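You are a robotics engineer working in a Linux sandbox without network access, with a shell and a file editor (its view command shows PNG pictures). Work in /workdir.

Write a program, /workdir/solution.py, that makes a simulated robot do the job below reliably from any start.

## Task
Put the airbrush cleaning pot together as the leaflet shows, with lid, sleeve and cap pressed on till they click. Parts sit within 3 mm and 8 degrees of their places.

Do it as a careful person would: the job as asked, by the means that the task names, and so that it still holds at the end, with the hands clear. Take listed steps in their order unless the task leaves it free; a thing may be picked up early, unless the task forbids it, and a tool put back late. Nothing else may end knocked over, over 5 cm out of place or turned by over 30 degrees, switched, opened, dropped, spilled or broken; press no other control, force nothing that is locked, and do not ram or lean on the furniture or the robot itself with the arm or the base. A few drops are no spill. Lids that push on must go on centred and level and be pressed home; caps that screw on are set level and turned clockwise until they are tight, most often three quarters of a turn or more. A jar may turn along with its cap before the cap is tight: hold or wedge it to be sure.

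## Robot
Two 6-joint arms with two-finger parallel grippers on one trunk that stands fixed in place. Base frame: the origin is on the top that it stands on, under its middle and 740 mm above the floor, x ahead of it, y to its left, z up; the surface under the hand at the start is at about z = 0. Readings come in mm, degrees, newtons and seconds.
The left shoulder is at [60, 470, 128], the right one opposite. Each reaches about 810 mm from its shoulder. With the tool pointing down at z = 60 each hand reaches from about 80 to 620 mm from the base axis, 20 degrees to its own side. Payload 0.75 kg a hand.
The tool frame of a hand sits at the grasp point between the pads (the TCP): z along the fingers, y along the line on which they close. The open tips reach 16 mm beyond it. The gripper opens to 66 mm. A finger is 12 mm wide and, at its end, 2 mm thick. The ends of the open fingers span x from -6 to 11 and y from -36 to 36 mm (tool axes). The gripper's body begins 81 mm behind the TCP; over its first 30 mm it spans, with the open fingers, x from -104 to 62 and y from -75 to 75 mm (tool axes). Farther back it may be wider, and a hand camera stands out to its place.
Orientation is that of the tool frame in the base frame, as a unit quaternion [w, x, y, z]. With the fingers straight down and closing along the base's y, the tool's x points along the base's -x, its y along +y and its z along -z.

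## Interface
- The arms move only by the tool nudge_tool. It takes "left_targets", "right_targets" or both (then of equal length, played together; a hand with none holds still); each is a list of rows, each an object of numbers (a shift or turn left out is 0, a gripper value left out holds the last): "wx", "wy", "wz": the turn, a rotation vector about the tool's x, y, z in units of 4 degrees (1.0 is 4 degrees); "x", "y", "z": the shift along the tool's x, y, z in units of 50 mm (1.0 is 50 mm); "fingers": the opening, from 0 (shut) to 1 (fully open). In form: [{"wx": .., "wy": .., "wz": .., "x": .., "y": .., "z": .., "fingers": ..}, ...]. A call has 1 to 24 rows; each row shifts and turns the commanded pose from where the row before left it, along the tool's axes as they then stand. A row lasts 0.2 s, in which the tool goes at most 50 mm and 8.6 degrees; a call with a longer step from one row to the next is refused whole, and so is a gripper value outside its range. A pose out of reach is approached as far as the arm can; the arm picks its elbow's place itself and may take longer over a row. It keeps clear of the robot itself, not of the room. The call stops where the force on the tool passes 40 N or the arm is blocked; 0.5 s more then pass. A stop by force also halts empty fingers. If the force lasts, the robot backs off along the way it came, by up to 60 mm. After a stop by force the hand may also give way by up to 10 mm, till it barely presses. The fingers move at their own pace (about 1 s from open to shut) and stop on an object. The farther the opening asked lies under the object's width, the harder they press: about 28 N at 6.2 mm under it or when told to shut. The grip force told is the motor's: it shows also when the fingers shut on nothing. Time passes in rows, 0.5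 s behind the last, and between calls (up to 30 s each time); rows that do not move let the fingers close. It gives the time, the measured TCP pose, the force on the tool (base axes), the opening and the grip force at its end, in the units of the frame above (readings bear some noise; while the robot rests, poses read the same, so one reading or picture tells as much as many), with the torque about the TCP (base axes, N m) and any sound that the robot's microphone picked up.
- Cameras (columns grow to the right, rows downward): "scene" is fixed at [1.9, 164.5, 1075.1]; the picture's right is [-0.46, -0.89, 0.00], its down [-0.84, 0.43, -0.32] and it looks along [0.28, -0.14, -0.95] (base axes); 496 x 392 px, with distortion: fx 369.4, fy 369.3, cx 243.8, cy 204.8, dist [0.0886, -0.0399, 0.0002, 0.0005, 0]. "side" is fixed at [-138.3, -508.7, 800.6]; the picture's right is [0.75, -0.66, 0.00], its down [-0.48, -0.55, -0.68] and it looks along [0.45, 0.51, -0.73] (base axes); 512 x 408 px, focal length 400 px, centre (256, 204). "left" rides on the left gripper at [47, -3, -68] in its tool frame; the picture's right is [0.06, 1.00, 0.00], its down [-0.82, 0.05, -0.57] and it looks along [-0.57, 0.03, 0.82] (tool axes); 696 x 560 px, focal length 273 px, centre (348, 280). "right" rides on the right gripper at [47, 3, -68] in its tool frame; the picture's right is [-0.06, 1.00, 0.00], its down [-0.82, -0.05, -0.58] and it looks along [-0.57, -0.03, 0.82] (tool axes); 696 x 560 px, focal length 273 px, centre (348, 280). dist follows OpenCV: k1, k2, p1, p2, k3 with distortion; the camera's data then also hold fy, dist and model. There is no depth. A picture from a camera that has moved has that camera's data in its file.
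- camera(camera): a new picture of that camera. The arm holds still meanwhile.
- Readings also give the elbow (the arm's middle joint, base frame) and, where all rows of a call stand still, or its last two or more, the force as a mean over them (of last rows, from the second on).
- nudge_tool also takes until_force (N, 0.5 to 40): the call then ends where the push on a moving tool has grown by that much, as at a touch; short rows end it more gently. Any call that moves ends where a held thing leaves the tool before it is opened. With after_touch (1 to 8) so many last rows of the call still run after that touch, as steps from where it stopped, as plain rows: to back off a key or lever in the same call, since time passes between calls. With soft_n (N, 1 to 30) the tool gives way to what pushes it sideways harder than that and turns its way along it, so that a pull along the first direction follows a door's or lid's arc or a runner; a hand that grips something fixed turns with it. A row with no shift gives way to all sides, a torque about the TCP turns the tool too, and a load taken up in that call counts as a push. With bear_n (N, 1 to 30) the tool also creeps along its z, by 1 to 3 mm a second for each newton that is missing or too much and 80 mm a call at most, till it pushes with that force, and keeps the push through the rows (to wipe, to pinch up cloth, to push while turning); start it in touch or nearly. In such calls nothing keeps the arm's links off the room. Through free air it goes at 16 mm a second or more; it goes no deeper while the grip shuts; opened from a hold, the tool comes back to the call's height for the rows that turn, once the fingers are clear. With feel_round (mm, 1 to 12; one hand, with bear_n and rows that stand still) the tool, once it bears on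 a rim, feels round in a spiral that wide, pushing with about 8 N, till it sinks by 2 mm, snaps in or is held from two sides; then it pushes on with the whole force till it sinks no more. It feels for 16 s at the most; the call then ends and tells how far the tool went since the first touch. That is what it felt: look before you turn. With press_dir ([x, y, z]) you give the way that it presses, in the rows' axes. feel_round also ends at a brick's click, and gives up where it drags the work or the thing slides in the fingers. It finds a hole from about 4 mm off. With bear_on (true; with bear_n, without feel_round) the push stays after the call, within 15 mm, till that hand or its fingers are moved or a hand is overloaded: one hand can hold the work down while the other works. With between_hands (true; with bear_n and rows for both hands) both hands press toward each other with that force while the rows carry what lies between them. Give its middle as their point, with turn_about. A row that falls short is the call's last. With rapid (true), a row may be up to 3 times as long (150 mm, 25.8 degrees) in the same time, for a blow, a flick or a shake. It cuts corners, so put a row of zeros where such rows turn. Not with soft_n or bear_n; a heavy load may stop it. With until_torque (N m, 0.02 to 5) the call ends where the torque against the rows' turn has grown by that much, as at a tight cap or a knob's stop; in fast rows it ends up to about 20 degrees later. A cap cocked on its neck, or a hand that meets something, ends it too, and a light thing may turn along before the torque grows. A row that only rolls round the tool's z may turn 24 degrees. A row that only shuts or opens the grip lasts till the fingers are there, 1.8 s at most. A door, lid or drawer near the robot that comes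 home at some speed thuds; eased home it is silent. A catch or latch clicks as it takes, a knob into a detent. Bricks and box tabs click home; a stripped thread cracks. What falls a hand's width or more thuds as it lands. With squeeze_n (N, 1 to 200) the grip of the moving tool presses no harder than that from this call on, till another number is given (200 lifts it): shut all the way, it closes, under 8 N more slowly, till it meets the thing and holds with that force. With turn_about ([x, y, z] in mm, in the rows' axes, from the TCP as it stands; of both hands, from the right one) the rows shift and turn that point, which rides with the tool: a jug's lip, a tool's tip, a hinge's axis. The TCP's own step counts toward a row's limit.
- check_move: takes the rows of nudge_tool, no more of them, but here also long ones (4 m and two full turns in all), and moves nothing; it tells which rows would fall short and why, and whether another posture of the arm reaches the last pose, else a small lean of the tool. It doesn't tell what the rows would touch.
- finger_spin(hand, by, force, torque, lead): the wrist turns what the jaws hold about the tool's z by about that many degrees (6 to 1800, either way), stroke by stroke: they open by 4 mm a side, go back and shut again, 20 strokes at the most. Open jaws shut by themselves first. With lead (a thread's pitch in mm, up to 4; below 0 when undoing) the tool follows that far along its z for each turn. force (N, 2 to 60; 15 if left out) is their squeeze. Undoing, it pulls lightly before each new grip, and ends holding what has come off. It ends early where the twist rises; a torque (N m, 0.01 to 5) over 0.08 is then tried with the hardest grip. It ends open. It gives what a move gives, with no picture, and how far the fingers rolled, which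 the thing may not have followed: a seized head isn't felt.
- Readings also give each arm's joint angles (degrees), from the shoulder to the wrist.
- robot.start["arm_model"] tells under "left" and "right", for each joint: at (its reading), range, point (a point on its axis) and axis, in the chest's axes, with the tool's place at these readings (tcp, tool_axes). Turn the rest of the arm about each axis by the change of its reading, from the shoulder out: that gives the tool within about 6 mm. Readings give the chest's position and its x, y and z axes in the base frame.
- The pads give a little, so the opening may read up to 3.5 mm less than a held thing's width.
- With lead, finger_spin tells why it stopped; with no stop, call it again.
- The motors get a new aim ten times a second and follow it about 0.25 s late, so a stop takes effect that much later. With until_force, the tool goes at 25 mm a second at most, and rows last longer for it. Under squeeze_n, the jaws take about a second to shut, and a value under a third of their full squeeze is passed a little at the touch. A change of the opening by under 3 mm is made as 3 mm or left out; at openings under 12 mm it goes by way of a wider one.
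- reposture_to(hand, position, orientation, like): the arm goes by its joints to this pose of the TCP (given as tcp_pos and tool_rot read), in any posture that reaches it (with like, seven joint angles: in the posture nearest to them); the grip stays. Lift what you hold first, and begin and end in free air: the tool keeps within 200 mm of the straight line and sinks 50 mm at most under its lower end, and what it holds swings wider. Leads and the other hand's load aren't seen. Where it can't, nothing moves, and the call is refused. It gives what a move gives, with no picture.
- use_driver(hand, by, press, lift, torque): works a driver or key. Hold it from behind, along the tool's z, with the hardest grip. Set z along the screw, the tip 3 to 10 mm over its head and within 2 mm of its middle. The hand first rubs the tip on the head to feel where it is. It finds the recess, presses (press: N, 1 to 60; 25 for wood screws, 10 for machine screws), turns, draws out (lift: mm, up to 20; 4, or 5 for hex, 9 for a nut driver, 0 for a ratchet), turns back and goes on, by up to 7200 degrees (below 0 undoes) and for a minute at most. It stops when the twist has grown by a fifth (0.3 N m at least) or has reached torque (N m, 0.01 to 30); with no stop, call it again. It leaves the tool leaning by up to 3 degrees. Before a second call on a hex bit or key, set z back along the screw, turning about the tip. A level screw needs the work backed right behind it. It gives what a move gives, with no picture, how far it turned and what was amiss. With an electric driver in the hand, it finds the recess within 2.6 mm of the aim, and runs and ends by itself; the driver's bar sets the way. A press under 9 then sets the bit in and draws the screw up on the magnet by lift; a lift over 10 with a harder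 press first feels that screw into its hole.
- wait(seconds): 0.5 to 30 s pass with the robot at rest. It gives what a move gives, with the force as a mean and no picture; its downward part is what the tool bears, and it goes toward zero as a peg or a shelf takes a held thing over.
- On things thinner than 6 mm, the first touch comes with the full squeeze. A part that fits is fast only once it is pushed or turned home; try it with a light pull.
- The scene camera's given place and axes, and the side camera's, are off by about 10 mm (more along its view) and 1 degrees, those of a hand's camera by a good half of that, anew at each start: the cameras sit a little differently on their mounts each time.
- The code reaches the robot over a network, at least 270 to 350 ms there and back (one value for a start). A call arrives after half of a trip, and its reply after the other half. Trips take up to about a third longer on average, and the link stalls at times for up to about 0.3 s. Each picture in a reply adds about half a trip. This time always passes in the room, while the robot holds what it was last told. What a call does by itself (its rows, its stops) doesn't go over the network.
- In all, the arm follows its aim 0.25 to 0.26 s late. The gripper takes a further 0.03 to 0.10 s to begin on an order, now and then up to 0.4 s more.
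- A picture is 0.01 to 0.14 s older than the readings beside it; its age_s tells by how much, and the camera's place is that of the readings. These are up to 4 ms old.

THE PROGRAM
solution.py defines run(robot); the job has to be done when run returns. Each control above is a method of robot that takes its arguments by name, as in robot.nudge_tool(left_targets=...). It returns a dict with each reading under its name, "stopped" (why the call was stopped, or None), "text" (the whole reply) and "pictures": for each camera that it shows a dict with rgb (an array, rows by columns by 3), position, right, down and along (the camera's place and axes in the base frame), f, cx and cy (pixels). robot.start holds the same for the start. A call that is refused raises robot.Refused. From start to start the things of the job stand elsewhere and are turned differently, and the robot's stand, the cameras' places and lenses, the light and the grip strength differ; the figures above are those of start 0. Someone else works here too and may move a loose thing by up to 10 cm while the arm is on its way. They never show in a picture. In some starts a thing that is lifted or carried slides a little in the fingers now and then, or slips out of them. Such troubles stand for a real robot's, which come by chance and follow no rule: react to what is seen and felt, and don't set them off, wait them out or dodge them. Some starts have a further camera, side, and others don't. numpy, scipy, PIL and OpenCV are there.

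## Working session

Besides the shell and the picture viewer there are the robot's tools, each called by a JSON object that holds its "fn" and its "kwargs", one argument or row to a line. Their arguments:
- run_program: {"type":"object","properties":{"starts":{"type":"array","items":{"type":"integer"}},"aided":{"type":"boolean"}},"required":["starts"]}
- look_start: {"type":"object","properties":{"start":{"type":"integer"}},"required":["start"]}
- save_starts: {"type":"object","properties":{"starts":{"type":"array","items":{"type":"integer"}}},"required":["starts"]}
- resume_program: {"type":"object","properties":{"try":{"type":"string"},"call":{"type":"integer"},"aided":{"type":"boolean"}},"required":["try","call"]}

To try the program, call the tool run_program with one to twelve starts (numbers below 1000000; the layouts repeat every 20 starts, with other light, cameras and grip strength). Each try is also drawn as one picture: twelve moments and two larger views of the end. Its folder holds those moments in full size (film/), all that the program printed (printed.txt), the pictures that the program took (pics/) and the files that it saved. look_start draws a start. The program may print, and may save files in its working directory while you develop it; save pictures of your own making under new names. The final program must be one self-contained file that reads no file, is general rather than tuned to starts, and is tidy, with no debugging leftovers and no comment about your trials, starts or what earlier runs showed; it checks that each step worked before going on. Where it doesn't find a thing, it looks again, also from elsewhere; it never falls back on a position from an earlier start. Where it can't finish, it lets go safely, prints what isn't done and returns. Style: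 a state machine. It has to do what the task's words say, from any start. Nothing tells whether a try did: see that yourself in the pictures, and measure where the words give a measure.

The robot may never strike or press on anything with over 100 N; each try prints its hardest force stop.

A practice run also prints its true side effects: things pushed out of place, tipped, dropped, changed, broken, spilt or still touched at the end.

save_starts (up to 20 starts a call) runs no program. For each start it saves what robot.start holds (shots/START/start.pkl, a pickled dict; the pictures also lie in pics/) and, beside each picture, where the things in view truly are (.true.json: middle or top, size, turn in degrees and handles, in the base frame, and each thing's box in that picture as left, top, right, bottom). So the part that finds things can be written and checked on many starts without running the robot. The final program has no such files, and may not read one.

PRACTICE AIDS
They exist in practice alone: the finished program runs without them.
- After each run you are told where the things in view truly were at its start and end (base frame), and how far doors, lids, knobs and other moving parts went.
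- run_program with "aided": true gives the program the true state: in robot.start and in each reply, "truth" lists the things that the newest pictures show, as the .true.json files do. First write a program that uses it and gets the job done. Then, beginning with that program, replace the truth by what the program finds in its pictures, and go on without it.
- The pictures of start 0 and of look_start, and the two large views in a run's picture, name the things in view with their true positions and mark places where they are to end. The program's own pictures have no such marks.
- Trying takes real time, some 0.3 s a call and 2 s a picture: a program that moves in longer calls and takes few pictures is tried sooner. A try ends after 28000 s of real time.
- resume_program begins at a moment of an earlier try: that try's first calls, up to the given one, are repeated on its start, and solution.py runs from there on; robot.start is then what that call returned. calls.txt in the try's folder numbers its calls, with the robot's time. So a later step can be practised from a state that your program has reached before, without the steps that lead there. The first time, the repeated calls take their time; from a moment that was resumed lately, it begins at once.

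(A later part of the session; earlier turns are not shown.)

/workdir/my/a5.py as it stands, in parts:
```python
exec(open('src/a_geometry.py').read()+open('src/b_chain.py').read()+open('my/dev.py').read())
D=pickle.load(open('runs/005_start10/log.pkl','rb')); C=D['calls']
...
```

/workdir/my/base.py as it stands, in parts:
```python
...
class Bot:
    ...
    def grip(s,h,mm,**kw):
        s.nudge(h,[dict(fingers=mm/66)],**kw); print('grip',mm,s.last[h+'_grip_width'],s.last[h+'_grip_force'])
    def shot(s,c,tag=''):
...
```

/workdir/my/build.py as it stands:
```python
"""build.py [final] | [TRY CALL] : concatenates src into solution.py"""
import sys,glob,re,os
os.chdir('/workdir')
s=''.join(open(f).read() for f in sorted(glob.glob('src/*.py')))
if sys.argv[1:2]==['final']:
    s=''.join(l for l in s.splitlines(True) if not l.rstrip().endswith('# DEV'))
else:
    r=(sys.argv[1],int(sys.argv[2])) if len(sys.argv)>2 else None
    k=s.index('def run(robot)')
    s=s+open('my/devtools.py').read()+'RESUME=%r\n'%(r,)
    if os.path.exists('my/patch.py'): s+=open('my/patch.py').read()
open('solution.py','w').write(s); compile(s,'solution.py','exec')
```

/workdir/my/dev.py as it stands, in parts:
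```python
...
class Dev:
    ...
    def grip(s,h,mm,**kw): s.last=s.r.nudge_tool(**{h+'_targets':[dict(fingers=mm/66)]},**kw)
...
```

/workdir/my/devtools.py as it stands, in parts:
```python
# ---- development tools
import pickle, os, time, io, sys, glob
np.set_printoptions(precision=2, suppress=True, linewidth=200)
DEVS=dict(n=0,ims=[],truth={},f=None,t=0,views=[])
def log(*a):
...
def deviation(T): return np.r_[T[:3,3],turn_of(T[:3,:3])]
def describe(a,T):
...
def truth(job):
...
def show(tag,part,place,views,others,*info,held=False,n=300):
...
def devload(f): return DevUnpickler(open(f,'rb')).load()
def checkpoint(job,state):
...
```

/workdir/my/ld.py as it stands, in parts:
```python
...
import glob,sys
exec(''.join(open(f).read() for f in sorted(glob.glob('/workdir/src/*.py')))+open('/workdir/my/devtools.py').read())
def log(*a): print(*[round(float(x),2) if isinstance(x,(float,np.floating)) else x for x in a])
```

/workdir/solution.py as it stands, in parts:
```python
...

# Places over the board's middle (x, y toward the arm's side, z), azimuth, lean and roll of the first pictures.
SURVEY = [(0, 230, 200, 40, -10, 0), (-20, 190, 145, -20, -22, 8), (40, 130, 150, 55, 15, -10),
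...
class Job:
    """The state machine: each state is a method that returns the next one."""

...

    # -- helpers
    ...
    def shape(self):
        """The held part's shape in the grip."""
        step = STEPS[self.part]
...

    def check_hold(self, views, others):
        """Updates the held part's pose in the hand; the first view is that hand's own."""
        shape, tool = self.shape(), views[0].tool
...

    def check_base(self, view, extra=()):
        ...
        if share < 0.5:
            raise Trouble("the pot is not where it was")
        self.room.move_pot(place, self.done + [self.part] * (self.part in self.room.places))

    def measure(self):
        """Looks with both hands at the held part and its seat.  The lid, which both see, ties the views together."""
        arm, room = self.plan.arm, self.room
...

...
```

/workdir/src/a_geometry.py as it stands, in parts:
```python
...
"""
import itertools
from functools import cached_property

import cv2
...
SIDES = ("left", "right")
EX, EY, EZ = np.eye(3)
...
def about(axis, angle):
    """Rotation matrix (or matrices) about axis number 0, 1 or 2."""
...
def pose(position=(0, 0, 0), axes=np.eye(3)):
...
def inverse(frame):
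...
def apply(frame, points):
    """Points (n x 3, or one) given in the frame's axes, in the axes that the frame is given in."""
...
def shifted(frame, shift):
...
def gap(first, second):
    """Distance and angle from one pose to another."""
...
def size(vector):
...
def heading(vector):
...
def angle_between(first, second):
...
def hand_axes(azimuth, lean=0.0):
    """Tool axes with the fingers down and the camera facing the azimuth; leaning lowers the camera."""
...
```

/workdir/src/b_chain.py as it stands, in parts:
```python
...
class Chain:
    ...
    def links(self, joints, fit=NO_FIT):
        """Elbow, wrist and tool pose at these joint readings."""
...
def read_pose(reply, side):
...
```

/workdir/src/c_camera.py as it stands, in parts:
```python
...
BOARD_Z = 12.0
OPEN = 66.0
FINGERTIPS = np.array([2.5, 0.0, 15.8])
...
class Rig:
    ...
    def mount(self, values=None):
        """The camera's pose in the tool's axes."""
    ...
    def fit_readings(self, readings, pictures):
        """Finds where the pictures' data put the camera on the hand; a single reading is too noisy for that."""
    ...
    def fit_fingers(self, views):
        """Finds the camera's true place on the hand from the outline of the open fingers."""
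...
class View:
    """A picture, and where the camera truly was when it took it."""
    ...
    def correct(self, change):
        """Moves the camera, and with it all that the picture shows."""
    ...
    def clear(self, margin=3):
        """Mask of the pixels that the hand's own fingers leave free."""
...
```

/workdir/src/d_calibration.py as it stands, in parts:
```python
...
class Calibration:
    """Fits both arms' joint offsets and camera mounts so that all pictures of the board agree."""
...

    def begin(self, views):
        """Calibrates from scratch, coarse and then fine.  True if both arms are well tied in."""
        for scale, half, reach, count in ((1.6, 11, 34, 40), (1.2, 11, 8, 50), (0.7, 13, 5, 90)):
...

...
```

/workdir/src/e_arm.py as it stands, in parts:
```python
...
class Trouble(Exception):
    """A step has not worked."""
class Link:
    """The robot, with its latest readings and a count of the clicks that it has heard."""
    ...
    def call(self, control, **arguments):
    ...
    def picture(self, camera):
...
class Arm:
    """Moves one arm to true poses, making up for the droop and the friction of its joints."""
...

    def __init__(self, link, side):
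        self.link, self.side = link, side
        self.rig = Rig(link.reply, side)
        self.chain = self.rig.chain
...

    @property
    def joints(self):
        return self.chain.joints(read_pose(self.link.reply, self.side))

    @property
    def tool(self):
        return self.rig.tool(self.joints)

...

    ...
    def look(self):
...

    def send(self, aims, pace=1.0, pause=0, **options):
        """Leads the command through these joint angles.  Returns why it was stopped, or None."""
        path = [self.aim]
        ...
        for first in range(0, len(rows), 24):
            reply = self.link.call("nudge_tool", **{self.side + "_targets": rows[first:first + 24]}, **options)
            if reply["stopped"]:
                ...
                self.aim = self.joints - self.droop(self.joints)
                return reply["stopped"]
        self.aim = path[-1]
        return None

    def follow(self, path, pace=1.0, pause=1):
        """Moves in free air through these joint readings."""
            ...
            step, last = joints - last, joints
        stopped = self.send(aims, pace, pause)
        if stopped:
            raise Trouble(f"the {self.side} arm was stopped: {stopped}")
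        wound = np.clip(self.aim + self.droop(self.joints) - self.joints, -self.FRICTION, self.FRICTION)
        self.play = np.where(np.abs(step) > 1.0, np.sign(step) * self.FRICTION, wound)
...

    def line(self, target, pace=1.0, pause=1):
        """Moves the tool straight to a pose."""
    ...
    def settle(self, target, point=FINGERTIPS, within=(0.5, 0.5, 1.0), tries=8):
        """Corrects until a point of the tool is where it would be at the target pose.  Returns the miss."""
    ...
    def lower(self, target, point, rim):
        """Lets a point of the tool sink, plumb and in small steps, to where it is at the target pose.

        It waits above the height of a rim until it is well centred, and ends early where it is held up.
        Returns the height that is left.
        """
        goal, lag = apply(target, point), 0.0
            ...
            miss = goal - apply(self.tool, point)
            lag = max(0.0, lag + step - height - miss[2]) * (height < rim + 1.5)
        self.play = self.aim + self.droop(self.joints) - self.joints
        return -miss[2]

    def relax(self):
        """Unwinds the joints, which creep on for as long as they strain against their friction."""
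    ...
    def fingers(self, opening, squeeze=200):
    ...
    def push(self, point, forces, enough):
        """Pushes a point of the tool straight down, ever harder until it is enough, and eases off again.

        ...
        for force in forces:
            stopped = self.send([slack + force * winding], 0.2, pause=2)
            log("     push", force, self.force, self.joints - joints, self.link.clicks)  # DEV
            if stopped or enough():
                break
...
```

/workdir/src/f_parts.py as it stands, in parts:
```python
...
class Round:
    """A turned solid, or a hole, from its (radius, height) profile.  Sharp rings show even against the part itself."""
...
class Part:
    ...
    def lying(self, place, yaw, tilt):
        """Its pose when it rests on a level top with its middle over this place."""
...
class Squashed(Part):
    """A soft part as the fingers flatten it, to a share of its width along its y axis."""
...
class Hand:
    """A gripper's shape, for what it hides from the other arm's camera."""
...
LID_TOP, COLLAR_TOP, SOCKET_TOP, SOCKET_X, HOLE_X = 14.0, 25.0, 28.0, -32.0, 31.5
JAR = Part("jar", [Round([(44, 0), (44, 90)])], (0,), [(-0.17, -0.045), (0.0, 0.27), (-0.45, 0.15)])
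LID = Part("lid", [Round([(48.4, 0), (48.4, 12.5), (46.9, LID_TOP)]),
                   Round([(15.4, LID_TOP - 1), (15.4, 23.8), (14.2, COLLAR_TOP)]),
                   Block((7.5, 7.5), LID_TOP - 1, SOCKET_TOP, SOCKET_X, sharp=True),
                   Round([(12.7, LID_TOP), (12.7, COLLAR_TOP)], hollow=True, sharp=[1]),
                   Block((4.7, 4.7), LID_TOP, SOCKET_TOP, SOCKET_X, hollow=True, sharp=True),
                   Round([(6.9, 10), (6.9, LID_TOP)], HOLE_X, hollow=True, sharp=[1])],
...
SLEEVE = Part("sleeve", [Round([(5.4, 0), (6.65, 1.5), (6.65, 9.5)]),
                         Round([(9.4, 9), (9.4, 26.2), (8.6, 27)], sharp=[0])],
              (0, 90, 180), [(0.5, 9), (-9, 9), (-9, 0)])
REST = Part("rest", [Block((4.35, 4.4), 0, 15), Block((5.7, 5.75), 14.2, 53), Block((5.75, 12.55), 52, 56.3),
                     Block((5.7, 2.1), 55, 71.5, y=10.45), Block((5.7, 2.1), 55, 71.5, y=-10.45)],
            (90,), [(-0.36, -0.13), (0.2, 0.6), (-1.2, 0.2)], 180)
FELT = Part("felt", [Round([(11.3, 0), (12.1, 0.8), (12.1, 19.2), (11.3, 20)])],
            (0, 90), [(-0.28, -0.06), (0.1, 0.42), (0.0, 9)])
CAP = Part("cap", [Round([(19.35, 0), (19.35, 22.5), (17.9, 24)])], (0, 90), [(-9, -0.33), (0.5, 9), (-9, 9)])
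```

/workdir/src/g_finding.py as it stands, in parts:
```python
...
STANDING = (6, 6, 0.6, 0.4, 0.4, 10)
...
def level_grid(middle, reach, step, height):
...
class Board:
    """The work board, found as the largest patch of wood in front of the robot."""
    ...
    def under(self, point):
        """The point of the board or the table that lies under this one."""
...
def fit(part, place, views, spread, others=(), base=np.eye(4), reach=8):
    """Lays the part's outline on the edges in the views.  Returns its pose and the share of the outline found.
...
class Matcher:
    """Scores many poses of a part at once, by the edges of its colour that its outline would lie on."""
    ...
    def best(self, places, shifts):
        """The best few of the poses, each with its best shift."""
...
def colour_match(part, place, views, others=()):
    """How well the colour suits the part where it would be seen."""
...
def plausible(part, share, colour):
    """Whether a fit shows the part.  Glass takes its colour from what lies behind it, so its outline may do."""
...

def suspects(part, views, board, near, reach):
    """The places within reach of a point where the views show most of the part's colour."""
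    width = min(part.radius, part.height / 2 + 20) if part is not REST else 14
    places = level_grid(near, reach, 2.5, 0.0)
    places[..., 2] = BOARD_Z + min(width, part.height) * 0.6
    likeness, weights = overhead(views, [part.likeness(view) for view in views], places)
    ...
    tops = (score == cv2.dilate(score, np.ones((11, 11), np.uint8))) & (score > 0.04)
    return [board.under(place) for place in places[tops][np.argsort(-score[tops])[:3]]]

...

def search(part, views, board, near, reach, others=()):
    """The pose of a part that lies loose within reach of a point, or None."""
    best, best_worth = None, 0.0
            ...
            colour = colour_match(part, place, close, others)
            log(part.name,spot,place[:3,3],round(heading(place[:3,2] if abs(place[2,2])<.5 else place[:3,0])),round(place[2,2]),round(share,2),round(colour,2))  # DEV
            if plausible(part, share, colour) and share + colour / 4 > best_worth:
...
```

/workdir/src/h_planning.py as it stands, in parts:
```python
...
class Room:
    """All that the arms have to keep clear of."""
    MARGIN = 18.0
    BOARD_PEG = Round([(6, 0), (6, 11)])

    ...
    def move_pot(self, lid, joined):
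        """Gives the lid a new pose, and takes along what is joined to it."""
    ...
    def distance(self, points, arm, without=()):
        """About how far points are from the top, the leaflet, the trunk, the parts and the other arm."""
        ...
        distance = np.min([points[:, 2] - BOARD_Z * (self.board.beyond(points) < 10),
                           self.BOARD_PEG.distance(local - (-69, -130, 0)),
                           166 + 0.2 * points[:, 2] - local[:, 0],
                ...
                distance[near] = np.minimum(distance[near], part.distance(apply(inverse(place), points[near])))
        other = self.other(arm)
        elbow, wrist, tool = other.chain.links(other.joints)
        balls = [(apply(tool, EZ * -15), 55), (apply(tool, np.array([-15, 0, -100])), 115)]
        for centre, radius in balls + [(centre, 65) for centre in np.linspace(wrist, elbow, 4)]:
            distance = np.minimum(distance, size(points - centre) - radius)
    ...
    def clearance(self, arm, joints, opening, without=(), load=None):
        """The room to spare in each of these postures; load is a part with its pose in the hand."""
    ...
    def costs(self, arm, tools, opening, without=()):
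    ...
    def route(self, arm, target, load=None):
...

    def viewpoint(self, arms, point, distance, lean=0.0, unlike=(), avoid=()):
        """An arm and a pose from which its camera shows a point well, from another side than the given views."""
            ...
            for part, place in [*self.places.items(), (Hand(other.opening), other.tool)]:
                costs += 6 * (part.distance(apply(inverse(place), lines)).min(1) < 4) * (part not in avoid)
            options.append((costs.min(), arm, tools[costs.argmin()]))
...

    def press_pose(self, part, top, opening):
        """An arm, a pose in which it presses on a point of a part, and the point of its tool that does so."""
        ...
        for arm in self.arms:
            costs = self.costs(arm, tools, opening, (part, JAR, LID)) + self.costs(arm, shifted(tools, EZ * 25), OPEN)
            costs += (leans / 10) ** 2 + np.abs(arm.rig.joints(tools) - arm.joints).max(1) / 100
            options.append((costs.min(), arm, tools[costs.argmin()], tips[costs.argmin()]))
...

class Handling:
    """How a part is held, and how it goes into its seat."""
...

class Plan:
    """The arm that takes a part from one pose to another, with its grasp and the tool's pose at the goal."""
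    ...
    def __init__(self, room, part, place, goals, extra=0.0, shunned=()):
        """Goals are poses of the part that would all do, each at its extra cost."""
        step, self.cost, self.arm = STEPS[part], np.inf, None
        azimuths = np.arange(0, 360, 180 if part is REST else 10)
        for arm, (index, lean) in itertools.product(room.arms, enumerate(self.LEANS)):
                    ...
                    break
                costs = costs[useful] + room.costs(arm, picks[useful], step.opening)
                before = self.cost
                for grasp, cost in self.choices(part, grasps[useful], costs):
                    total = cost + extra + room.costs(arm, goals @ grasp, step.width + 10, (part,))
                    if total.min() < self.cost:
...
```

```bash
cd /workdir; cp src/i_job.py my/old_job.py; cat > src/i_job.py <<'E'
# ---------------------------------------------------------------------------- looking and reaching

# Places over the board's middle (x, y toward the arm's side, z), azimuth, lean and roll of the first pictures.
SURVEY = np.array([(0, 230, 200, 40, -10, 0), (-20, 190, 145, -20, -22, 8), (40, 130, 150, 55, 15, -10),
                   (-40, 70, 150, -35, 10, 0), (20, 10, 190, 0, 25, 12), (-10, -20, 160, 35, 40, 0),
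                   (30, 110, 200, 10, -6, -10)])
# Places, in the board's axes, that are looked at in turn for a thing that is missing.
SWEEP = [(0, 0), (0, 220), (0, -220), (-170, 130), (-170, -130), (40, 420), (40, -420), (130, 120), (130, -120)]
ON_JAR = (3, 3, 1.0, 0.6, 0.6, 3)
IN_SEAT = (0.7, 0.7, 4, 3, 3, 3)


class Worker:
    """Knows where the things are and what is in the hand, and keeps that up to date."""

    def __init__(self, robot):
        self.link = Link(robot)
        self.arms = [Arm(self.link, side) for side in SIDES]
        self.room = self.part = self.plan = self.held = None
        self.done, self.lost = [], {}

    @property
    def pot(self):
        """The part by which the pot is known."""
        return LID if LID in self.done else JAR

    def free_arms(self):
        return [arm for arm in self.arms if self.held is None or arm is not self.plan.arm]

    def move(self, arm, target):
        load = None if arm in self.free_arms() else (self.part, self.held)
        arm.follow(self.room.route(arm, target, load), 0.7 if load else 1.0, pause=2)

    def park(self, *arms):
        for arm in arms:
            target = pose((260, 410 * arm.way, 260), hand_axes(-20 * arm.way))
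            if gap(arm.tool, target)[0] < 30:
                continue
            if self.room:
                self.move(arm, target)
            else:
                arm.line(shifted(arm.tool, EZ * max(0, 260 - arm.tool[2, 3])))
                arm.follow([arm.rig.joints(target)])

    def look_round(self, arm, middle, rise):
        """Takes pictures of the board from many postures, and finds from them how the camera sits on the hand."""
        readings, pictures = [], []
        for x, y, z, azimuth, lean, roll in SURVEY:
            place = np.array([middle[0] + x, middle[1] + arm.way * y, z + rise])
            axes = hand_axes(heading(place - arm.chain.shoulder) + arm.way * azimuth, lean) @ about(0, arm.way * roll)
            arm.follow([arm.rig.joints(pose(place, axes))], pause=2)
            readings.append(read_pose(self.link.reply, arm.side))
            pictures.append(self.link.picture(arm.side))
        self.park(arm)
        arm.rig.fit_readings(readings, pictures)
        views = [View(picture, arm.rig) for picture in pictures]
        if not arm.rig.fit_fingers(views):
            raise Trouble(f"the {arm.side} camera does not show its fingers")
        return views

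    def look_at(self, point, distance, **wishes):
        """A view of a point from a free hand."""
        arm, tool = self.room.viewpoint(self.free_arms(), point, distance, **wishes)
        if arm.opening < OPEN - 4:
            arm.fingers(OPEN)
        self.move(arm, tool)
        return arm.look()

    def lose(self, part, place=None):
        """Notes that a thing has to be looked for.  The pot still counts as standing in the way."""
        self.lost[part] = apply(self.room.places[part] if place is None else place, part.middle)
        if part is not self.pot:
            self.room.places.pop(part, None)

    def note(self, part, place):
        self.lost.pop(part, None)
        if part is LID and part is self.pot:
            self.room.move_pot(place, self.done)
        else:
            self.room.places[part] = place

    def seek(self, part, views, near, reach):
        """Notes where the views show a thing within reach of a point.  False if they do not."""
        room = self.room
        if part is LID and part is self.pot:
            place = search(part, views, room.board, near, reach, rise=STEPS[LID].seat[2])
        else:
            place = search(part, views, room.board, near, reach, room.others(part))
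        if place is not None:
            self.note(part, place)
        return place is not None

    def spot(self, part, view):
        """Sharpens a loose thing's pose from a close view.  If it is gone, it counts as lost."""
        before, others = self.room.places[part], self.room.others(part)
        place, share = fit(part, before, [view], STANDING, others)
        colour = colour_match(part, place, [view], others)
        show("spot", part, place, [view], others, share, colour, *gap(place, before))  # DEV
        if plausible(part, share - 0.05, colour):
            self.note(part, place)
        elif not self.seek(part, [view], before[:3, 3], 130):
            self.lose(part)

    def locate(self, part):
        """Looks for a lost thing: twice where it was last, then all over the bench."""
        last, views = self.room.board.under(self.lost[part]), []
        for point in [last, last] + [apply(self.room.board.frame, np.r_[place, 0]) for place in SWEEP]:
            try:
                views.append(self.look_at(point + EZ * 20, 250, unlike=views[-1:], through=(JAR,)))
            except Trouble:
                continue
            if len(views) > 1 and self.seek(part, views[-3:], point, 200):
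                return
        raise Trouble(f"the {part.name} was not found")

    def shape(self):
        """The held part's shape in the grip."""
        step = STEPS[self.part]
        return Squashed(self.part, min(1, (self.plan.arm.opening + 0.7) / step.width)) if step.soft else self.part

    def gripping(self):
        width = STEPS[self.part].width
        return 0.55 * width < self.plan.arm.opening < width + 3.5

    def check_hold(self, views):
        """Updates the held part's pose in the hand; the first view is that hand's own."""
        if not self.gripping():
            raise Trouble(f"the {self.part.name} is not in the hand")
        shape, tool, others = self.shape(), views[0].tool, self.room.others()
        spread = (1.5, 0.3, 1.5, 0.3, 4, 0.3) if self.part is REST else (1.5, 0.3, 1.5, 1, 4, 3)
        fits = [fit(shape, self.held, views, spread, others, tool, 5)]
        if fits[0][1] < 0.8:
            pivots = pose(FINGERTIPS, about(1, np.arange(-24, 25, 3))) @ pose(-FINGERTIPS)
            shifts = level_grid((0, 0), 9, 1.0, 0).reshape(-1, 3)[:, [0, 2, 1]] @ tool[:3, :3].T
            for place in Matcher(shape, views, others).best(tool @ pivots @ self.held, shifts)[:3]:
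                fits.append(fit(shape, inverse(tool) @ place, views, spread, others, tool, 4))
        held, share = max(fits, key=lambda found: found[1])
        for view in views: show("held", shape, tool @ held, [view], others, [round(f[1], 2) for f in fits], deviation(self.grasp0 @ held), self.plan.arm.opening, self.link.reply[self.plan.arm.side + "_grip_force"])  # DEV
        if share < 0.4:
            raise Trouble(f"the {self.part.name} does not show as it was gripped")
        self.held = held

    def check_pot(self, view, extra=()):
        """Updates the pose of the lid, once it is on the jar, and of all that is joined to it."""
        others = self.room.others(LID) + list(extra)
        place, share = fit(LID, self.room.places[LID], [view], ON_JAR, others, reach=10)
        show("lid", LID, place, [view], others, share, deviation(inverse(self.room.places[LID]) @ place))  # DEV
        if share < 0.55:
            self.lose(LID)
            raise Trouble("the pot is not where it was")
        self.note(LID, place)

    def measure(self):
        """Looks with both hands at the held part and its seat.  The lid, which both see, ties the views together."""
        arm, room = self.plan.arm, self.room
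        arm.relax()
        views = own, side = arm.look(), room.other(arm).look()
        side.screens = [(Hand(arm.opening), own.tool)]
        if self.part is LID:
            self.check_hold([own])
            lid, others = own.tool @ self.held, room.others()
        else:
            load = (self.shape(), own.tool @ self.held)
            self.check_pot(own, [load])
            lid, others = room.places[LID], room.others(LID) + [load]
        seen, share = fit(LID, lid, [side], (4, 4, 3, 0.6, 0.6, 1.5), others, reach=12)
        show("side", LID, seen, [side], others, share, deviation(inverse(lid) @ seen))  # DEV
        if share > 0.55:
            side.correct(lid @ inverse(seen))
        if self.part is not LID:
            self.check_hold(views if share > 0.55 else [own])
            return
        jar, share = fit(JAR, room.places[JAR], [side], (4, 4, 1.5, 0.4, 0.4, 1), others + [(LID, lid)])
        show("jar", JAR, jar, [side], others + [(LID, lid)], share, deviation(inverse(room.places[JAR]) @ jar))  # DEV
        if share < 0.45:
            self.lose(JAR)
            raise Trouble("the jar is not where it was")
        self.note(JAR, jar)

    def seats(self):
        """The poses in which the part would be in its place.  The lid is turned as the leaflet shows it."""
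        step = STEPS[self.part]
        base = self.room.places[step.base]
        if self.part is LID:
            return pose(base[:3, 3] + step.seat, self.room.board.frame[:3, :3] @ about(2, np.array([-90.0])))
        return base @ pose(step.seat, about(2, np.arange(0, 360, self.part.symmetry or 10.0)))

    def seat(self, part, like):
        """The part's pose in its place, turned as nearly as may be like the given one."""
        step = STEPS[part]
        base = self.room.places[step.base]
        spin = heading(like[:3, 0]) - heading(base[:3, 0])
        return base @ pose(step.seat, about(2, 180 * np.round(spin / 180) if part is REST else spin))

    def goal(self):
        """The pose that the held part is to come to."""
        if self.plan.aside:
            return self.plan.goal
        return self.seat(self.part, self.plan.goal @ self.plan.grasp @ self.held)

    def tool_at(self, height, offset=(0, 0)):
        """The tool's pose that holds the part so high over its goal."""
        return shifted(self.goal(), np.r_[offset, height]) @ inverse(self.held)

    def height(self):
        """How high the held part is over its goal."""
        return (self.plan.arm.tool @ self.held)[2, 3] - self.goal()[2, 3]

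    def sits(self, part, views):
        """Whether the views show a part in its place, or so near it that pressing will do."""
        others = self.room.others(part)
        seat = self.seat(part, self.room.places[part])
        place, share = fit(part, seat, views, (3, 3, 3, 2, 2, 5) if part is LID else IN_SEAT, others)
        miss = inverse(seat) @ place
        show("sits", part, place, views, others, share, deviation(miss))  # DEV
        if share < 0.55 or angle_between(miss[:3, 2], EZ) > 6 or miss[2, 3] > (4.5 if STEPS[part].press else 2.5):
            return False
        if part is LID:
            self.room.move_pot(fit(LID, shifted(place, EZ * -miss[2, 3]), views, ON_JAR, others)[0], self.done)
        return True


# ---------------------------------------------------------------------------- the job

class Job(Worker):
    """The state machine: each state is a method that returns the next one."""

    MOST_TROUBLES, MOST_PICKS, MOST_PRESSES = 14, 7, 3
    AIMS = [(0, 0), (0, 0), (0, 0), (0.7, 0), (-0.7, 0), (0, 0.7), (0, -0.7), (0, 0)]

    def __init__(self, robot):
        super().__init__(robot)
        self.troubles = self.picks = self.presses = self.clicks = 0
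        self.shunned = []

    def work(self, state):
        while state:
            checkpoint(self, state)  # DEV
            try:
                state = state()
            except (Trouble, ValueError, cv2.error) as trouble:
                log("TROUBLE", repr(trouble), "" if isinstance(trouble, Trouble) else traceback.format_exc())  # DEV
                print(f"{state.__name__}: {trouble}")
                self.troubles += 1
                state = self.recover if self.troubles < self.MOST_TROUBLES else self.finish

    def survey(self):
        """Calibrates the arms and cameras on the board, and finds the things on it."""
        self.park(*self.arms)
        middle = Board([View(self.link.picture("scene"))]).middle
        views = [view for arm in self.arms for view in self.look_round(arm, middle, 12 * (self.troubles % 4))]
        if not Calibration([arm.rig for arm in self.arms], middle).fit(views):
            raise Trouble("the pictures of the board do not agree")
        self.room = Room(Board(views), self.arms)
        board = self.room.board
        for part in (JAR, *STEPS):
            if not any(self.seek(part, latest, board.middle, board.HALF + 60) for latest in (views, views[7:])):
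                self.lost[part] = board.middle
        return self.find

    def find(self):
        """Finds the pot and the part that is due, if they are lost."""
        self.part = next((part for part in STEPS if part not in self.done), None)
        for part in (self.pot, self.part):
            if part in self.lost:
                self.locate(part)
        if self.held is not None:
            self.park(*self.free_arms())
            return self.carry
        return self.approach if self.part else self.inspect

    def approach(self):
        """Plans the grasp, and looks at the part from just above it."""
        part, room = self.part, self.room
        if self.picks >= self.MOST_PICKS:
            return self.finish
        if part is LID:
            self.spot(JAR, self.look_at(apply(room.places[JAR], EZ * 70), 170, lean=10, through=(JAR,)))
        for _ in range(4):
            if self.pot in self.lost or part in self.lost:
                return self.find
            before = room.places[part]
            self.plan = plan = make_plan(room, part, self.seats(), self.shunned)
            log("plan", part.name, plan.arm.side, plan.cost, plan.aside, describe(plan.arm, before @ plan.grasp), describe(plan.arm, plan.goal @ plan.grasp))  # DEV
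            self.park(room.other(plan.arm))
            self.move(plan.arm, shifted(before @ plan.grasp, EZ * 38))
            plan.arm.fingers(OPEN)
            self.spot(part, plan.arm.look())
            if part in room.places and max(gap(before, room.places[part])) < 6:
                return self.pick
        raise Trouble(f"the {part.name} does not stay where it is seen")

    def pick(self):
        part, step, arm = self.part, STEPS[self.part], self.plan.arm
        place = self.plan.origin = self.room.places[part]
        target = place @ self.plan.grasp
        self.picks += 1
        arm.fingers(step.opening)
        arm.line(shifted(target, EZ * 14), 0.5)
        arm.settle(shifted(target, EZ * 14), within=(1.5, 1.5, 4))
        arm.line(shifted(target, EZ * 1.5), 0.3)
        miss = arm.settle(target, within=(1.2, 1.2, 1.2))
        if size(miss) < 4:
            arm.fingers(0, step.squeeze)
        log("grip", miss, arm.opening, self.link.reply[arm.side + "_grip_force"], arm.force)  # DEV
        if not self.gripping():
            self.shunned.append((arm.side, target))
            self.lose(part)
            raise Trouble(f"the fingers have missed the {part.name}")
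        self.held = inverse(arm.tool) @ self.room.places.pop(part)
        if not part.symmetry:
            self.held = self.held @ pose(axes=about(2, heading(self.held[1, :3]) - 90))
        self.held[1, 3] -= apply(self.held, EZ * step.grip)[1]
        self.grasp0 = inverse(self.held)  # DEV
        arm.line(shifted(arm.tool, EZ * 40), 0.4, pause=2)
        self.check_hold([arm.look()])
        return self.carry

    def carry(self):
        arm = self.plan.arm
        self.move(arm, self.tool_at(30 if self.plan.aside else STEPS[self.part].clear + 26))
        view = arm.look()
        self.check_hold([view])
        if self.plan.aside:
            return self.set_down
        if self.part is not LID:
            self.check_pot(view, [(self.shape(), view.tool @ self.held)])
        return self.aim

    def set_down(self):
        """Lays the part on the board, to take it again in another way."""
        arm = self.plan.arm
        arm.line(self.tool_at(6), 0.3)
        arm.lower(self.tool_at(0), self.held[:3, 3], 0)
        self.let_go(arm.tool @ self.held)
        self.note(self.part, self.plan.goal)
        return self.approach

    def aim(self):
        """Brings the other hand's camera up, and the part close over its seat."""
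        step, arm, room = STEPS[self.part], self.plan.arm, self.room
        mouth = apply(self.goal(), EZ * (step.entry + 4))
        watcher, tool = room.viewpoint([room.other(arm)], mouth, 190 if self.part is LID else 150, 25,
                                       unlike=[arm], through=(LID, JAR))
        log("watch", describe(watcher, tool), size((tool @ watcher.rig.mount())[:3, 3] - mouth))  # DEV
        watcher.fingers(OPEN)
        self.move(watcher, tool)
        arm.line(self.tool_at(step.clear + 10), 0.3, pause=2)
        self.clicks = self.link.clicks
        return self.insert

    def insert(self):
        """Lowers the part into its seat.  Where it lands on the rim, it is lifted and measured again."""
        step, arm = STEPS[self.part], self.plan.arm
        where = lambda: deviation(inverse(self.goal()) @ arm.tool @ self.held)  # DEV
        for offset in self.AIMS:
            self.measure()
            foot = self.held[:3, 3]
            arm.line(self.tool_at(step.clear + 4, offset), 0.2)
            DEVS["trace"] = []  # DEV
            arm.lower(self.tool_at(0, offset), foot, step.entry)
            M = -np.array(DEVS["trace"]) + (*offset, 0); k = np.argmax(M[:, 2] < step.entry + 0.7)  # DEV
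            log("peck", offset, len(M), *M[max(k - 1, 0):k + 2], "end", where(), arm.force)  # DEV
            if 2 < self.height() < step.entry - 0.7:
                arm.push(foot, (8, 12, 16), lambda: self.height() < 2)
                log("pushed", where(), arm.force)  # DEV
            if self.height() < (4 if step.press else 2.2):
                return self.release
            arm.line(shifted(arm.tool, EZ * (step.clear + 10 - self.height())), 0.2, pause=2)
        self.shunned.append((arm.side, self.plan.origin @ self.plan.grasp))
        self.plan.turn_back()
        raise Trouble(f"the {self.part.name} does not go into its place")

    def let_go(self, place):
        arm = self.plan.arm
        arm.relax()
        arm.fingers(STEPS[self.part].opening)
        self.held, self.room.places[self.part] = None, place
        arm.line(arm.tool @ pose(EZ * -24), 0.5)
        arm.line(shifted(arm.tool, EZ * 25), 0.7)

    def release(self):
        """Lets the part go in its seat.  The light pot has followed the hand sideways."""
        part, room = self.part, self.room
        place, seat = self.plan.arm.tool @ self.held, self.goal()
        drift = (place[:3, 3] - seat[:3, 3]) * (1, 1, 0)
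        self.let_go(shifted(seat, drift))
        room.move_pot(shifted(room.places[LID], drift * (part is not LID)), self.done)
        return self.check

    def check(self):
        """Sees from the side whether the part sits in its place."""
        part, arm = self.part, self.plan.arm
        if self.presses:
            self.park(*self.arms)
            view = self.look_at(apply(self.room.places[part], part.middle), 160, lean=25, through=(part,))
        else:
            view = self.room.other(arm).look()
            view.screens = [(Hand(arm.opening), arm.tool)]
        if part is not LID:
            self.check_pot(view)
            self.room.places[part] = self.seat(part, self.room.places[part])
        truth(self)  # DEV
        if not self.sits(part, [view]):
            self.lose(part)
            raise Trouble(f"the {part.name} does not sit in its place")
        if STEPS[part].press and self.link.clicks == self.clicks:
            return self.press if self.presses < self.MOST_PRESSES else self.finish
        return self.tick_off

    def press(self):
        """Presses the part home with the fingertips, ever harder until it clicks."""
        part, room = self.part, self.room
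        height, opening = STEPS[part].press
        arm, tool, tip = room.press_pose(part, apply(room.places[part], EZ * height), opening)
        log("press", arm.side, describe(arm, tool))  # DEV
        self.presses += 1
        self.park(room.other(arm))
        self.move(arm, shifted(tool, EZ * 35))
        arm.fingers(OPEN)
        self.check_pot(arm.look()) if part is not LID else self.sits(LID, [arm.look()])
        tool = shifted(tool, apply(self.seat(part, room.places[part]), EZ * height) - apply(tool, tip))
        arm.fingers(opening, 10)
        arm.line(shifted(tool, EZ * 15), 0.3)
        arm.settle(shifted(tool, EZ * 15), tip, (1, 1, 3))
        arm.line(shifted(tool, EZ * 7), 0.2)
        arm.lower(tool, tip, 2)
        log("touch", apply(arm.tool, tip) - apply(tool, tip), arm.force)  # DEV
        arm.push(tip, range(12, 36 + 6 * self.presses, 6), lambda: self.link.clicks > self.clicks)
        log("pressed", apply(arm.tool, tip) - apply(tool, tip), arm.force)  # DEV
        arm.line(shifted(tool, EZ * 35), 0.3)
        return self.check

    def tick_off(self):
        print(f"the {self.part.name} is in its place")
        self.done.append(self.part)
        self.picks, self.presses, self.shunned = 0, 0, []
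        return self.find

    def inspect(self):
        return self.finish

    def recover(self):
        """After a step that has failed: sees what is still in the hand, and gets the hands clear."""
        self.link.call("wait", seconds=1.0)
        if not self.room:
            return self.survey
        if self.held is not None and not self.gripping():
            self.lose(self.part, self.plan.arm.tool @ self.held)
            self.held = None
        for arm in self.arms:
            if self.room.clearance(arm, arm.joints[None], arm.opening)[0] < 15 or arm not in self.free_arms():
                if arm in self.free_arms():
                    arm.fingers(arm.opening + 10)
                arm.line(shifted(arm.tool, EZ * 30), 0.4)
        self.presses = 0
        return self.find

    def finish(self):
        """Lays down what is still in the hand, draws the arms back, and tells what is not done."""
        try:
            if self.held is not None:
                self.plan.turn_back()
                self.park(*self.free_arms())
                self.move(self.plan.arm, self.tool_at(30))
                self.set_down()
            self.park(*self.arms)
        except Trouble as trouble:
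            print(f"the arms are not drawn back: {trouble}")
        left = [part.name for part in STEPS if part not in self.done]
        print("not done: " + ", ".join(left) if left else "the pot is put together")
        truth(self)  # DEV


def run(robot):
    job = Job(robot)
    job.work(job.survey)
E
python - <<'E'
def sub(f,a,b,n=1):
    s=open(f).read(); assert a in s,(f,a); open(f,'w').write(s.replace(a,b,n))
sub('src/d_calibration.py','def begin(self','def fit(self')
sub('src/d_calibration.py','"""Calibrates from scratch, coarse and then fine.','"""Calibrates, coarse and then fine.')
f='src/e_arm.py'
sub(f,'''        self.link, self.side = link, side
''','''        self.link, self.side, self.way = link, side, 1 if side == "left" else -1
''')
sub(f,'''    @property
    def opening(self):''','''    @property
    def camera(self):
        return self.rig.camera(self.joints)

    @property
    def opening(self):''')
sub(f,'''    def send(self, aims, pace=1.0, pause=0, **options):
        """Leads the command through these joint angles.  Returns why it was stopped, or None."""''','''    def send(self, aims, pace=1.0, pause=0):
        """Leads the command through these joint angles."""''')
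sub(f,'''rows[first:first + 24]}, **options)''','''rows[first:first + 24]})''')
sub(f,'''                return reply["stopped"]
        self.aim = path[-1]
        return None
''','''                raise Trouble(f"the {self.side} arm was stopped: {reply['stopped']}")
        self.aim = path[-1]
''')
sub(f,'''        stopped = self.send(aims, pace, pause)
        if stopped:
            raise Trouble(f"the {self.side} arm was stopped: {stopped}")
''','''        self.send(aims, pace, pause)
''')
sub(f,'''        It waits above the height of a rim until it is well centred, and ends early where it is held up.
        Returns the height that is left.
''','''        It waits above the height of a rim until it is well centred, and ends early where it is held up.
''')
sub(f,''' * (height < rim + 1.5)''',''' * (1 if height < rim + 1.5 else 0.85)''')
sub(f,'''        return -miss[2]
''','')
sub(f,'''            stopped = self.send([slack + force * winding], 0.2, pause=2)
''','''            self.send([slack + force * winding], 0.2, pause=2)
''')
sub(f,'''            if stopped or enough():''','''            if enough() or size(self.force) > 33:''')
f='src/g_finding.py'
sub(f,'def suspects(part, views, board, near, reach):','def suspects(part, views, board, near, reach, rise):')
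sub(f,'places[..., 2] = BOARD_Z + min','places[..., 2] = BOARD_Z + rise + min')
sub(f,'[board.under(place) for place in','[board.under(place) + EZ * rise for place in')
sub(f,'''def search(part, views, board, near, reach, others=()):
    """The pose of a part that lies loose within reach of a point, or None."""''','''def search(part, views, board, near, reach, others=(), rise=0.0):
    """The pose of a part that lies within reach of a point, so high over the board, or None."""''')
sub(f,'suspects(part, views, board, near, reach):\n        close','suspects(part, views, board, near, reach, rise):\n        close')
sub(f,'''            log(part.name,spot''','''            if share > 0.5: log("     search",part.name,spot''')
f='src/h_planning.py'
sub(f,'''        other = self.other(arm)
        elbow, wrist, tool = other.chain.links(other.joints)''','''        other = self.other(arm)
        if other in without:
            return distance
        elbow, wrist, tool = other.chain.links(other.joints)''')
sub(f,'unlike=(), avoid=()):','unlike=(), through=()):')
sub(f,'(part not in avoid)','(part not in through)')
sub(f,'''            costs = self.costs(arm, tools, opening, (part, JAR, LID)) + self.costs(arm, shifted(tools, EZ * 25), OPEN)
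''','''            costs = self.costs(arm, tools, opening, (part, JAR, LID, *self.arms))
            costs += self.costs(arm, shifted(tools, EZ * 35), OPEN, self.arms)
''')
sub(f,'room.costs(arm, picks[useful], step.opening)','room.costs(arm, picks[useful], step.opening, room.arms)')
sub(f,'step.width + 10, (part,))','step.opening, (part, *room.arms))')
sub(f,'''        step, self.cost, self.arm = STEPS[part], np.inf, None
''','''        step, self.cost, self.origin, self.aside = STEPS[part], np.inf, place, False
''')
s=open(f).read()
s=s.rstrip('\n')+'''

    def turn_back(self):
        """Makes the place that the part was taken from its goal."""
        self.goal, self.aside = self.origin, True


def make_plan(room, part, seats, shunned):
    """A plan that takes the part to its seat or, if no grasp does, to a place on the board from which one does."""
    origin = room.places[part]
    plan = Plan(room, part, origin, seats, shunned=shunned)
    if plan.cost < 16:
        return plan
    stops, onward = [], []
    for spot, tilt in itertools.product(room.free_spots(part), STEPS[part].stops):
        for yaw in range(0, 360, 30) if tilt or part.symmetry else [0]:
            room.places[part] = stop = part.lying(spot, yaw, tilt)
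            cost = Plan(room, part, stop, seats).cost
            if np.isfinite(cost):
                spins = [0] if part.symmetry else np.arange(0, 360, 10)
                stops += list(stop @ pose(axes=about(2, spins)))
                onward += [cost + 4] * len(spins)
    room.places[part] = origin
    if stops:
        relay = Plan(room, part, origin, np.array(stops), np.array(onward), shunned)
        relay.aside = True
        plan = relay if relay.cost < plan.cost + 4 else plan
    if np.isinf(plan.cost):
        raise Trouble(f"no grasp takes the {part.name} to its place")
    return plan


'''
s=s.replace('''    def press_pose(self''','''    def free_spots(self, part):
        """Up to three places on the board, well apart, with the most room round them for a part."""
        spots = apply(self.board.frame, level_grid((0, 0), self.board.HALF - part.radius - 25, 15, 0).reshape(-1, 3))
        room = np.minimum(self.distance(spots + EZ * 9, self.arms[0], (part, *self.arms), False), 110)
        worth = np.where(room > part.radius + 25, room - size(spots[:, :2] - (290, 0)) / 6, -np.inf)
        chosen = []
        while len(chosen) < 3 and np.isfinite(worth.max()):
            chosen.append(spots[worth.argmax()])
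            worth[size(spots - chosen[-1]) < 130] = -np.inf
        return chosen

    def press_pose(self''')
s=s.replace('''        room = np.minimum(self.distance(spots + EZ * 9, self.arms[0], (part, *self.arms), False), 110)
''','''        taken = [(apply(self.board.frame, self.PEG_PLACE), 6)]
        taken += [(apply(place, other.middle), max(other.radius, other.height / 2))
                  for other, place in self.places.items() if other is not part]
        room = np.min([size((spots - middle)[:, :2]) - radius for middle, radius in taken], 0).clip(0, 110)
''')
s=s.replace('''    BOARD_PEG = Round([(6, 0), (6, 11)])''','''    PEG, PEG_PLACE = Round([(6, 0), (6, 11)]), np.array([-69, -130, 0])''').replace('self.BOARD_PEG.distance(local - (-69, -130, 0))','self.PEG.distance(local - self.PEG_PLACE)')
a=s.index('class Handling'); b=s.index('class Plan:')
s=s[:a]+'''@dataclass
class Handling:
    """How a part is held, and how it goes into its seat."""

    base: Part          # what it is fitted to
    seat: tuple         # where it comes to sit, in the base's axes
    entry: float        # how far above that it meets the seat's rim
    clear: float        # from how far above that on it is free of everything
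    grip: float         # the height on its axis at which the fingers take it
    width: float        # its width there
    opening: float      # the fingers' opening on the way to it and from it
    squeeze: float      # the force of the grip, N
    stops: tuple        # the tilts at which it may be laid down on the way
    soft: bool = False  # whether the grip flattens it
    press: tuple = ()   # if it clicks: the height at which it is pressed, and the fingers' opening for that

    def grasp(self, azimuth, lean, depth):
        """The tool's pose in the part's axes, with the fingertips that far past the axis."""
        return pose(EZ * self.grip, hand_axes(azimuth, lean)) @ pose(np.multiply.outer(depth, EZ) - FINGERTIPS)


STEPS = {LID: Handling(JAR, (0, 0, 80), 10, 10, 20.2, 30.8, 44, 28, (0,), press=(LID_TOP, 0)),
         SLEEVE: Handling(LID, (HOLE_X, 0, LID_TOP - 9), 9, 9, 18, 18.8, 32, 16, (90,), True, (27, 12)),
         REST: Handling(LID, (SOCKET_X, 0, LID_TOP), 14, 14, 31, 11.4, 28, 28, (90,)),
         FELT: Handling(LID, (0, 0, LID_TOP), 11, 11, 15, 24.2, 36, 10, (0,), True),
         CAP: Handling(LID, (0, 0, LID_TOP), 11, 20, 14, 38.7, 51, 24, (0, 90), press=(24, 0))}


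'''+s[b:]
open(f,'w').write(s)
sub('src/a_geometry.py','import itertools\n','import itertools\nfrom dataclasses import dataclass\n')
sub('my/devtools.py','import pickle, os,','import traceback, pickle, os,')
E
cat my/ld.py; python my/build.py; cat > my/h3.py <<'E'
exec(open('my/lv.py').read())
job,name=devload('runs/023_start3/k105.pkl')
for a in job.arms: a.way=1 if a.side=='left' else -1
job.lost={}
for part in (SLEEVE,REST,FELT,CAP):
    job.part=part; t=time.time(); p=make_plan(job.room,part,job.seats(),[]); print(part.name,p.cost,p.arm.side,describe(p.arm,p.origin@p.grasp),describe(p.arm,p.goal@p.grasp),inverse(p.grasp)[:3,3],time.time()-t)
    print(job.room.free_spots(part))
    job.room.places[part]=p.goal
E
python my/h3.py
```

```text
import os; os.environ['OMP_NUM_THREADS']='1'; os.environ['OPENBLAS_NUM_THREADS']='1'
import glob,sys
exec(''.join(open(f).read() for f in sorted(glob.glob('/workdir/src/*.py')))+open('/workdir/my/devtools.py').read())
def log(*a): print(*[round(float(x),2) if isinstance(x,(float,np.floating)) else x for x in a])
sleeve 5.378538092463733 right lean 42 bend140 q4  -62 q5  48 q6  -41 | lean 48 bend 90 q4   55 q5  36 q6  -78 | [15.88 -0.   22.84] 0.06172060966491699
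[array([185.45,  20.71,  12.  ]), array([346.19, 175.27,  12.  ]), array([ 192.16, -219.19,   12.  ])]
rest 6.261844790400571 left lean 42 bend135 q4   46 q5  58 q6   37 | lean 48 bend 92 q4  -58 q5  42 q6   81 | [25.54 -0.   36.04] 0.04143333435058594
[array([189.31,  40.23,  12.  ]), array([350.47, 179.8 ,  12.  ]), array([ 211.86, -229.24,   12.  ])]
felt 1.3489291122741618 left lean 10 bend114 q4   -4 q5  40 q6   -1 | lean 10 bend 50 q4  -10 q5  77 q6   34 | [ 5.1  -0.   25.57] 0.07550168037414551
[array([187.66,  38.48,  12.  ]), array([244.28, 160.11,  12.  ]), array([ 210.2 , -230.99,   12.  ])]
cap 1.080723542858942 right lean 20 bend108 q4   19 q5  35 q6  -47 | lean 20 bend 59 q4    4 q5  61 q6  -10 | [ 7.29  0.   23.96] 0.10065674781799316
[array([180.55,  15.53,  12.  ]), array([ 305.11, -146.05,   12.  ]), array([236.75, 152.15,  12.  ])]
```

```bash
cd /workdir; python - <<'E'
def sub(f,a,b,n=1):
    s=open(f).read(); assert a in s,(f,a); open(f,'w').write(s.replace(a,b,n))
f='src/i_job.py'
s=open(f).read()
a=s.index('        room.move_pot(shifted(room.places[LID], drift'); b=s.index('        if part is not LID:\n            self.check_pot(view)\n            self.room.places[part] = self.seat')
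s=s[:a]+'''        room.move_pot(shifted(room.places[LID], drift * (part is not LID)), self.done)
        self.placed = True
        view = room.other(arm).look()
        view.screens = [(Hand(arm.opening), arm.tool)]
        return self.judge(view)

    def check(self):
        part = self.part
        return self.judge(self.look_at(apply(self.room.places[part], part.middle), 160, lean=25, through=(part,)))

    def judge(self, view):
        """The state that is due, by whether the part sits in its place in a view from the side."""
        part = self.part
'''+s[b:]
s=s.replace('''        part, room = self.part, self.room
        place, seat = self.plan.arm.tool @ self.held, self.goal()''','''        part, arm, room = self.part, self.plan.arm, self.room
        place, seat = arm.tool @ self.held, self.goal()''')
s=s.replace('''        if not self.sits(part, [view]):
            self.lose(part)
''','''        if not self.sits(part, [view]):
            self.placed, self.presses = False, 0
            self.lose(part)
''')
s=s.replace("self.picks, self.presses, self.shunned = 0, 0, []","self.picks, self.presses, self.placed, self.shunned = 0, 0, False, []")
s=s.replace("        self.shunned = []\n","        self.placed, self.shunned = False, []\n")
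s=s.replace("        self.presses = 0\n        return self.find","        return self.find")
s=s.replace("        return self.approach if self.part else self.inspect","        return self.check if self.placed else self.approach if self.part else self.inspect")
open(f,'w').write(s)
E
python my/build.py
```

```text
(no output)
```

{"fn": "run_program", "kwargs": {
  "starts": [3,2],
  "aided": true
}}

```text
start 3: the program ran to its end; ended at 738 s after 448 calls; force stops 0; side effects: none; picture: runs/024_start3/film.png
truly, at the start (base frame, mm): glass jar middle [348.0, 13.0, 57.0], turned 26.0 degrees; forked rest middle [203.0, 286.0, 18.0], turned -164.0 degrees; felt filter middle [235.0, 170.0, 22.0], turned 29.0 degrees; pot lid middle [208.0, 78.0, 26.0], turned 76.0 degrees; rubber inlet sleeve middle [220.0, -265.0, 21.0], turned -89.0 degrees; filter cap middle [325.0, -162.0, 24.0], turned -45.0 degrees; cleaning pot leaflet middle [528.0, -12.0, 133.0], turned -90.0 degrees; work board middle [255.0, 27.0, 12.0], turned -88.0 degrees
truly, at the end (base frame, mm): glass jar middle [311.0, 51.0, 57.0], turned 25.0 degrees; forked rest middle [310.0, 83.0, 142.0], turned -89.0 degrees; felt filter middle [235.0, 169.0, 22.0], turned 103.0 degrees; pot lid middle [311.0, 51.0, 106.0], turned -88.0 degrees; rubber inlet sleeve middle [312.0, 19.0, 111.0], turned -167.0 degrees; filter cap middle [325.0, -162.0, 24.0], turned -45.0 degrees
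the lid is in its place
the sleeve is in its place
the rest is in its place
solution.py:1815: RuntimeWarning: invalid value encountered in arccos
  q=a.rig.joints(T); return 'lean%3.0f bend%3.0f q4%5.0f q5%4.0f q6%5.0f |'%(np.degrees(np.arccos(-T[2,2])),q[2]-11,q[3],q[4],q[5])
aim: no arm can look there
aim: no arm can look there
aim: no arm can look there
aim: no arm can look there
aim: no arm can look there
aim: no arm can look there
aim: no arm can look there
aim: no arm can look there
aim: no arm can look there
aim: no arm can look there
carry: the pot is not where it was
carry: the pot is not where it was
carry: the pot is not where it was
carry: the pot is not where it was
not done: felt, cap

start 2: the program ran to its end; ended at 1252 s after 863 calls; force stops 0; side effects: none; picture: runs/024_start2/film.png
truly, at the start (base frame, mm): glass jar middle [334.0, 11.0, 57.0], turned -103.0 degrees; forked rest middle [207.0, 259.0, 18.0], turned -165.0 degrees; felt filter middle [348.0, -105.0, 22.0], turned -105.0 degrees; pot lid middle [210.0, 160.0, 26.0], turned -79.0 degrees; rubber inlet sleeve middle [170.0, -99.0, 21.0], turned -180.0 degrees; filter cap middle [307.0, 110.0, 24.0], turned 36.0 degrees; work board middle [254.0, -2.0, 12.0], turned -90.0 degrees; cleaning pot leaflet middle [521.0, 3.0, 133.0], turned -92.0 degrees
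truly, at the end (base frame, mm): glass jar middle [337.0, 11.0, 57.0], turned -99.0 degrees; forked rest middle [335.0, 43.0, 142.0], turned -86.0 degrees; felt filter middle [348.0, -105.0, 22.0], turned -105.0 degrees; pot lid middle [337.0, 11.0, 106.0], turned -86.0 degrees; rubber inlet sleeve middle [340.0, -20.0, 111.0], turned -162.0 degrees; filter cap middle [307.0, 109.0, 24.0], turned 36.0 degrees; display stand box middle [322.0, 674.0, 8.0], turned -92.0 degrees
the lid is in its place
the sleeve is in its place
pick: the fingers have missed the rest
insert: the rest does not go into its place
pick: the fingers have missed the rest
insert: the rest does not go into its place
release: the pot is not where it was
check: the pot is not where it was
check: the pot is not where it was
check: the pot is not where it was
check: the pot is not where it was
check: the pot is not where it was
check: the pot is not where it was
check: the pot is not where it was
check: the pot is not where it was
check: Non-positive determinant (left-handed or null coordinate frame) in rotation matrix 0: [[ 3.32e+191 -3.78e+188 -4.00e+189]
 [-3.78e+188  4.30e+185  4.55e+186]
 [-4.00e+189  4.55e+186  4.82e+187]].
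not done: rest, felt, cap
```

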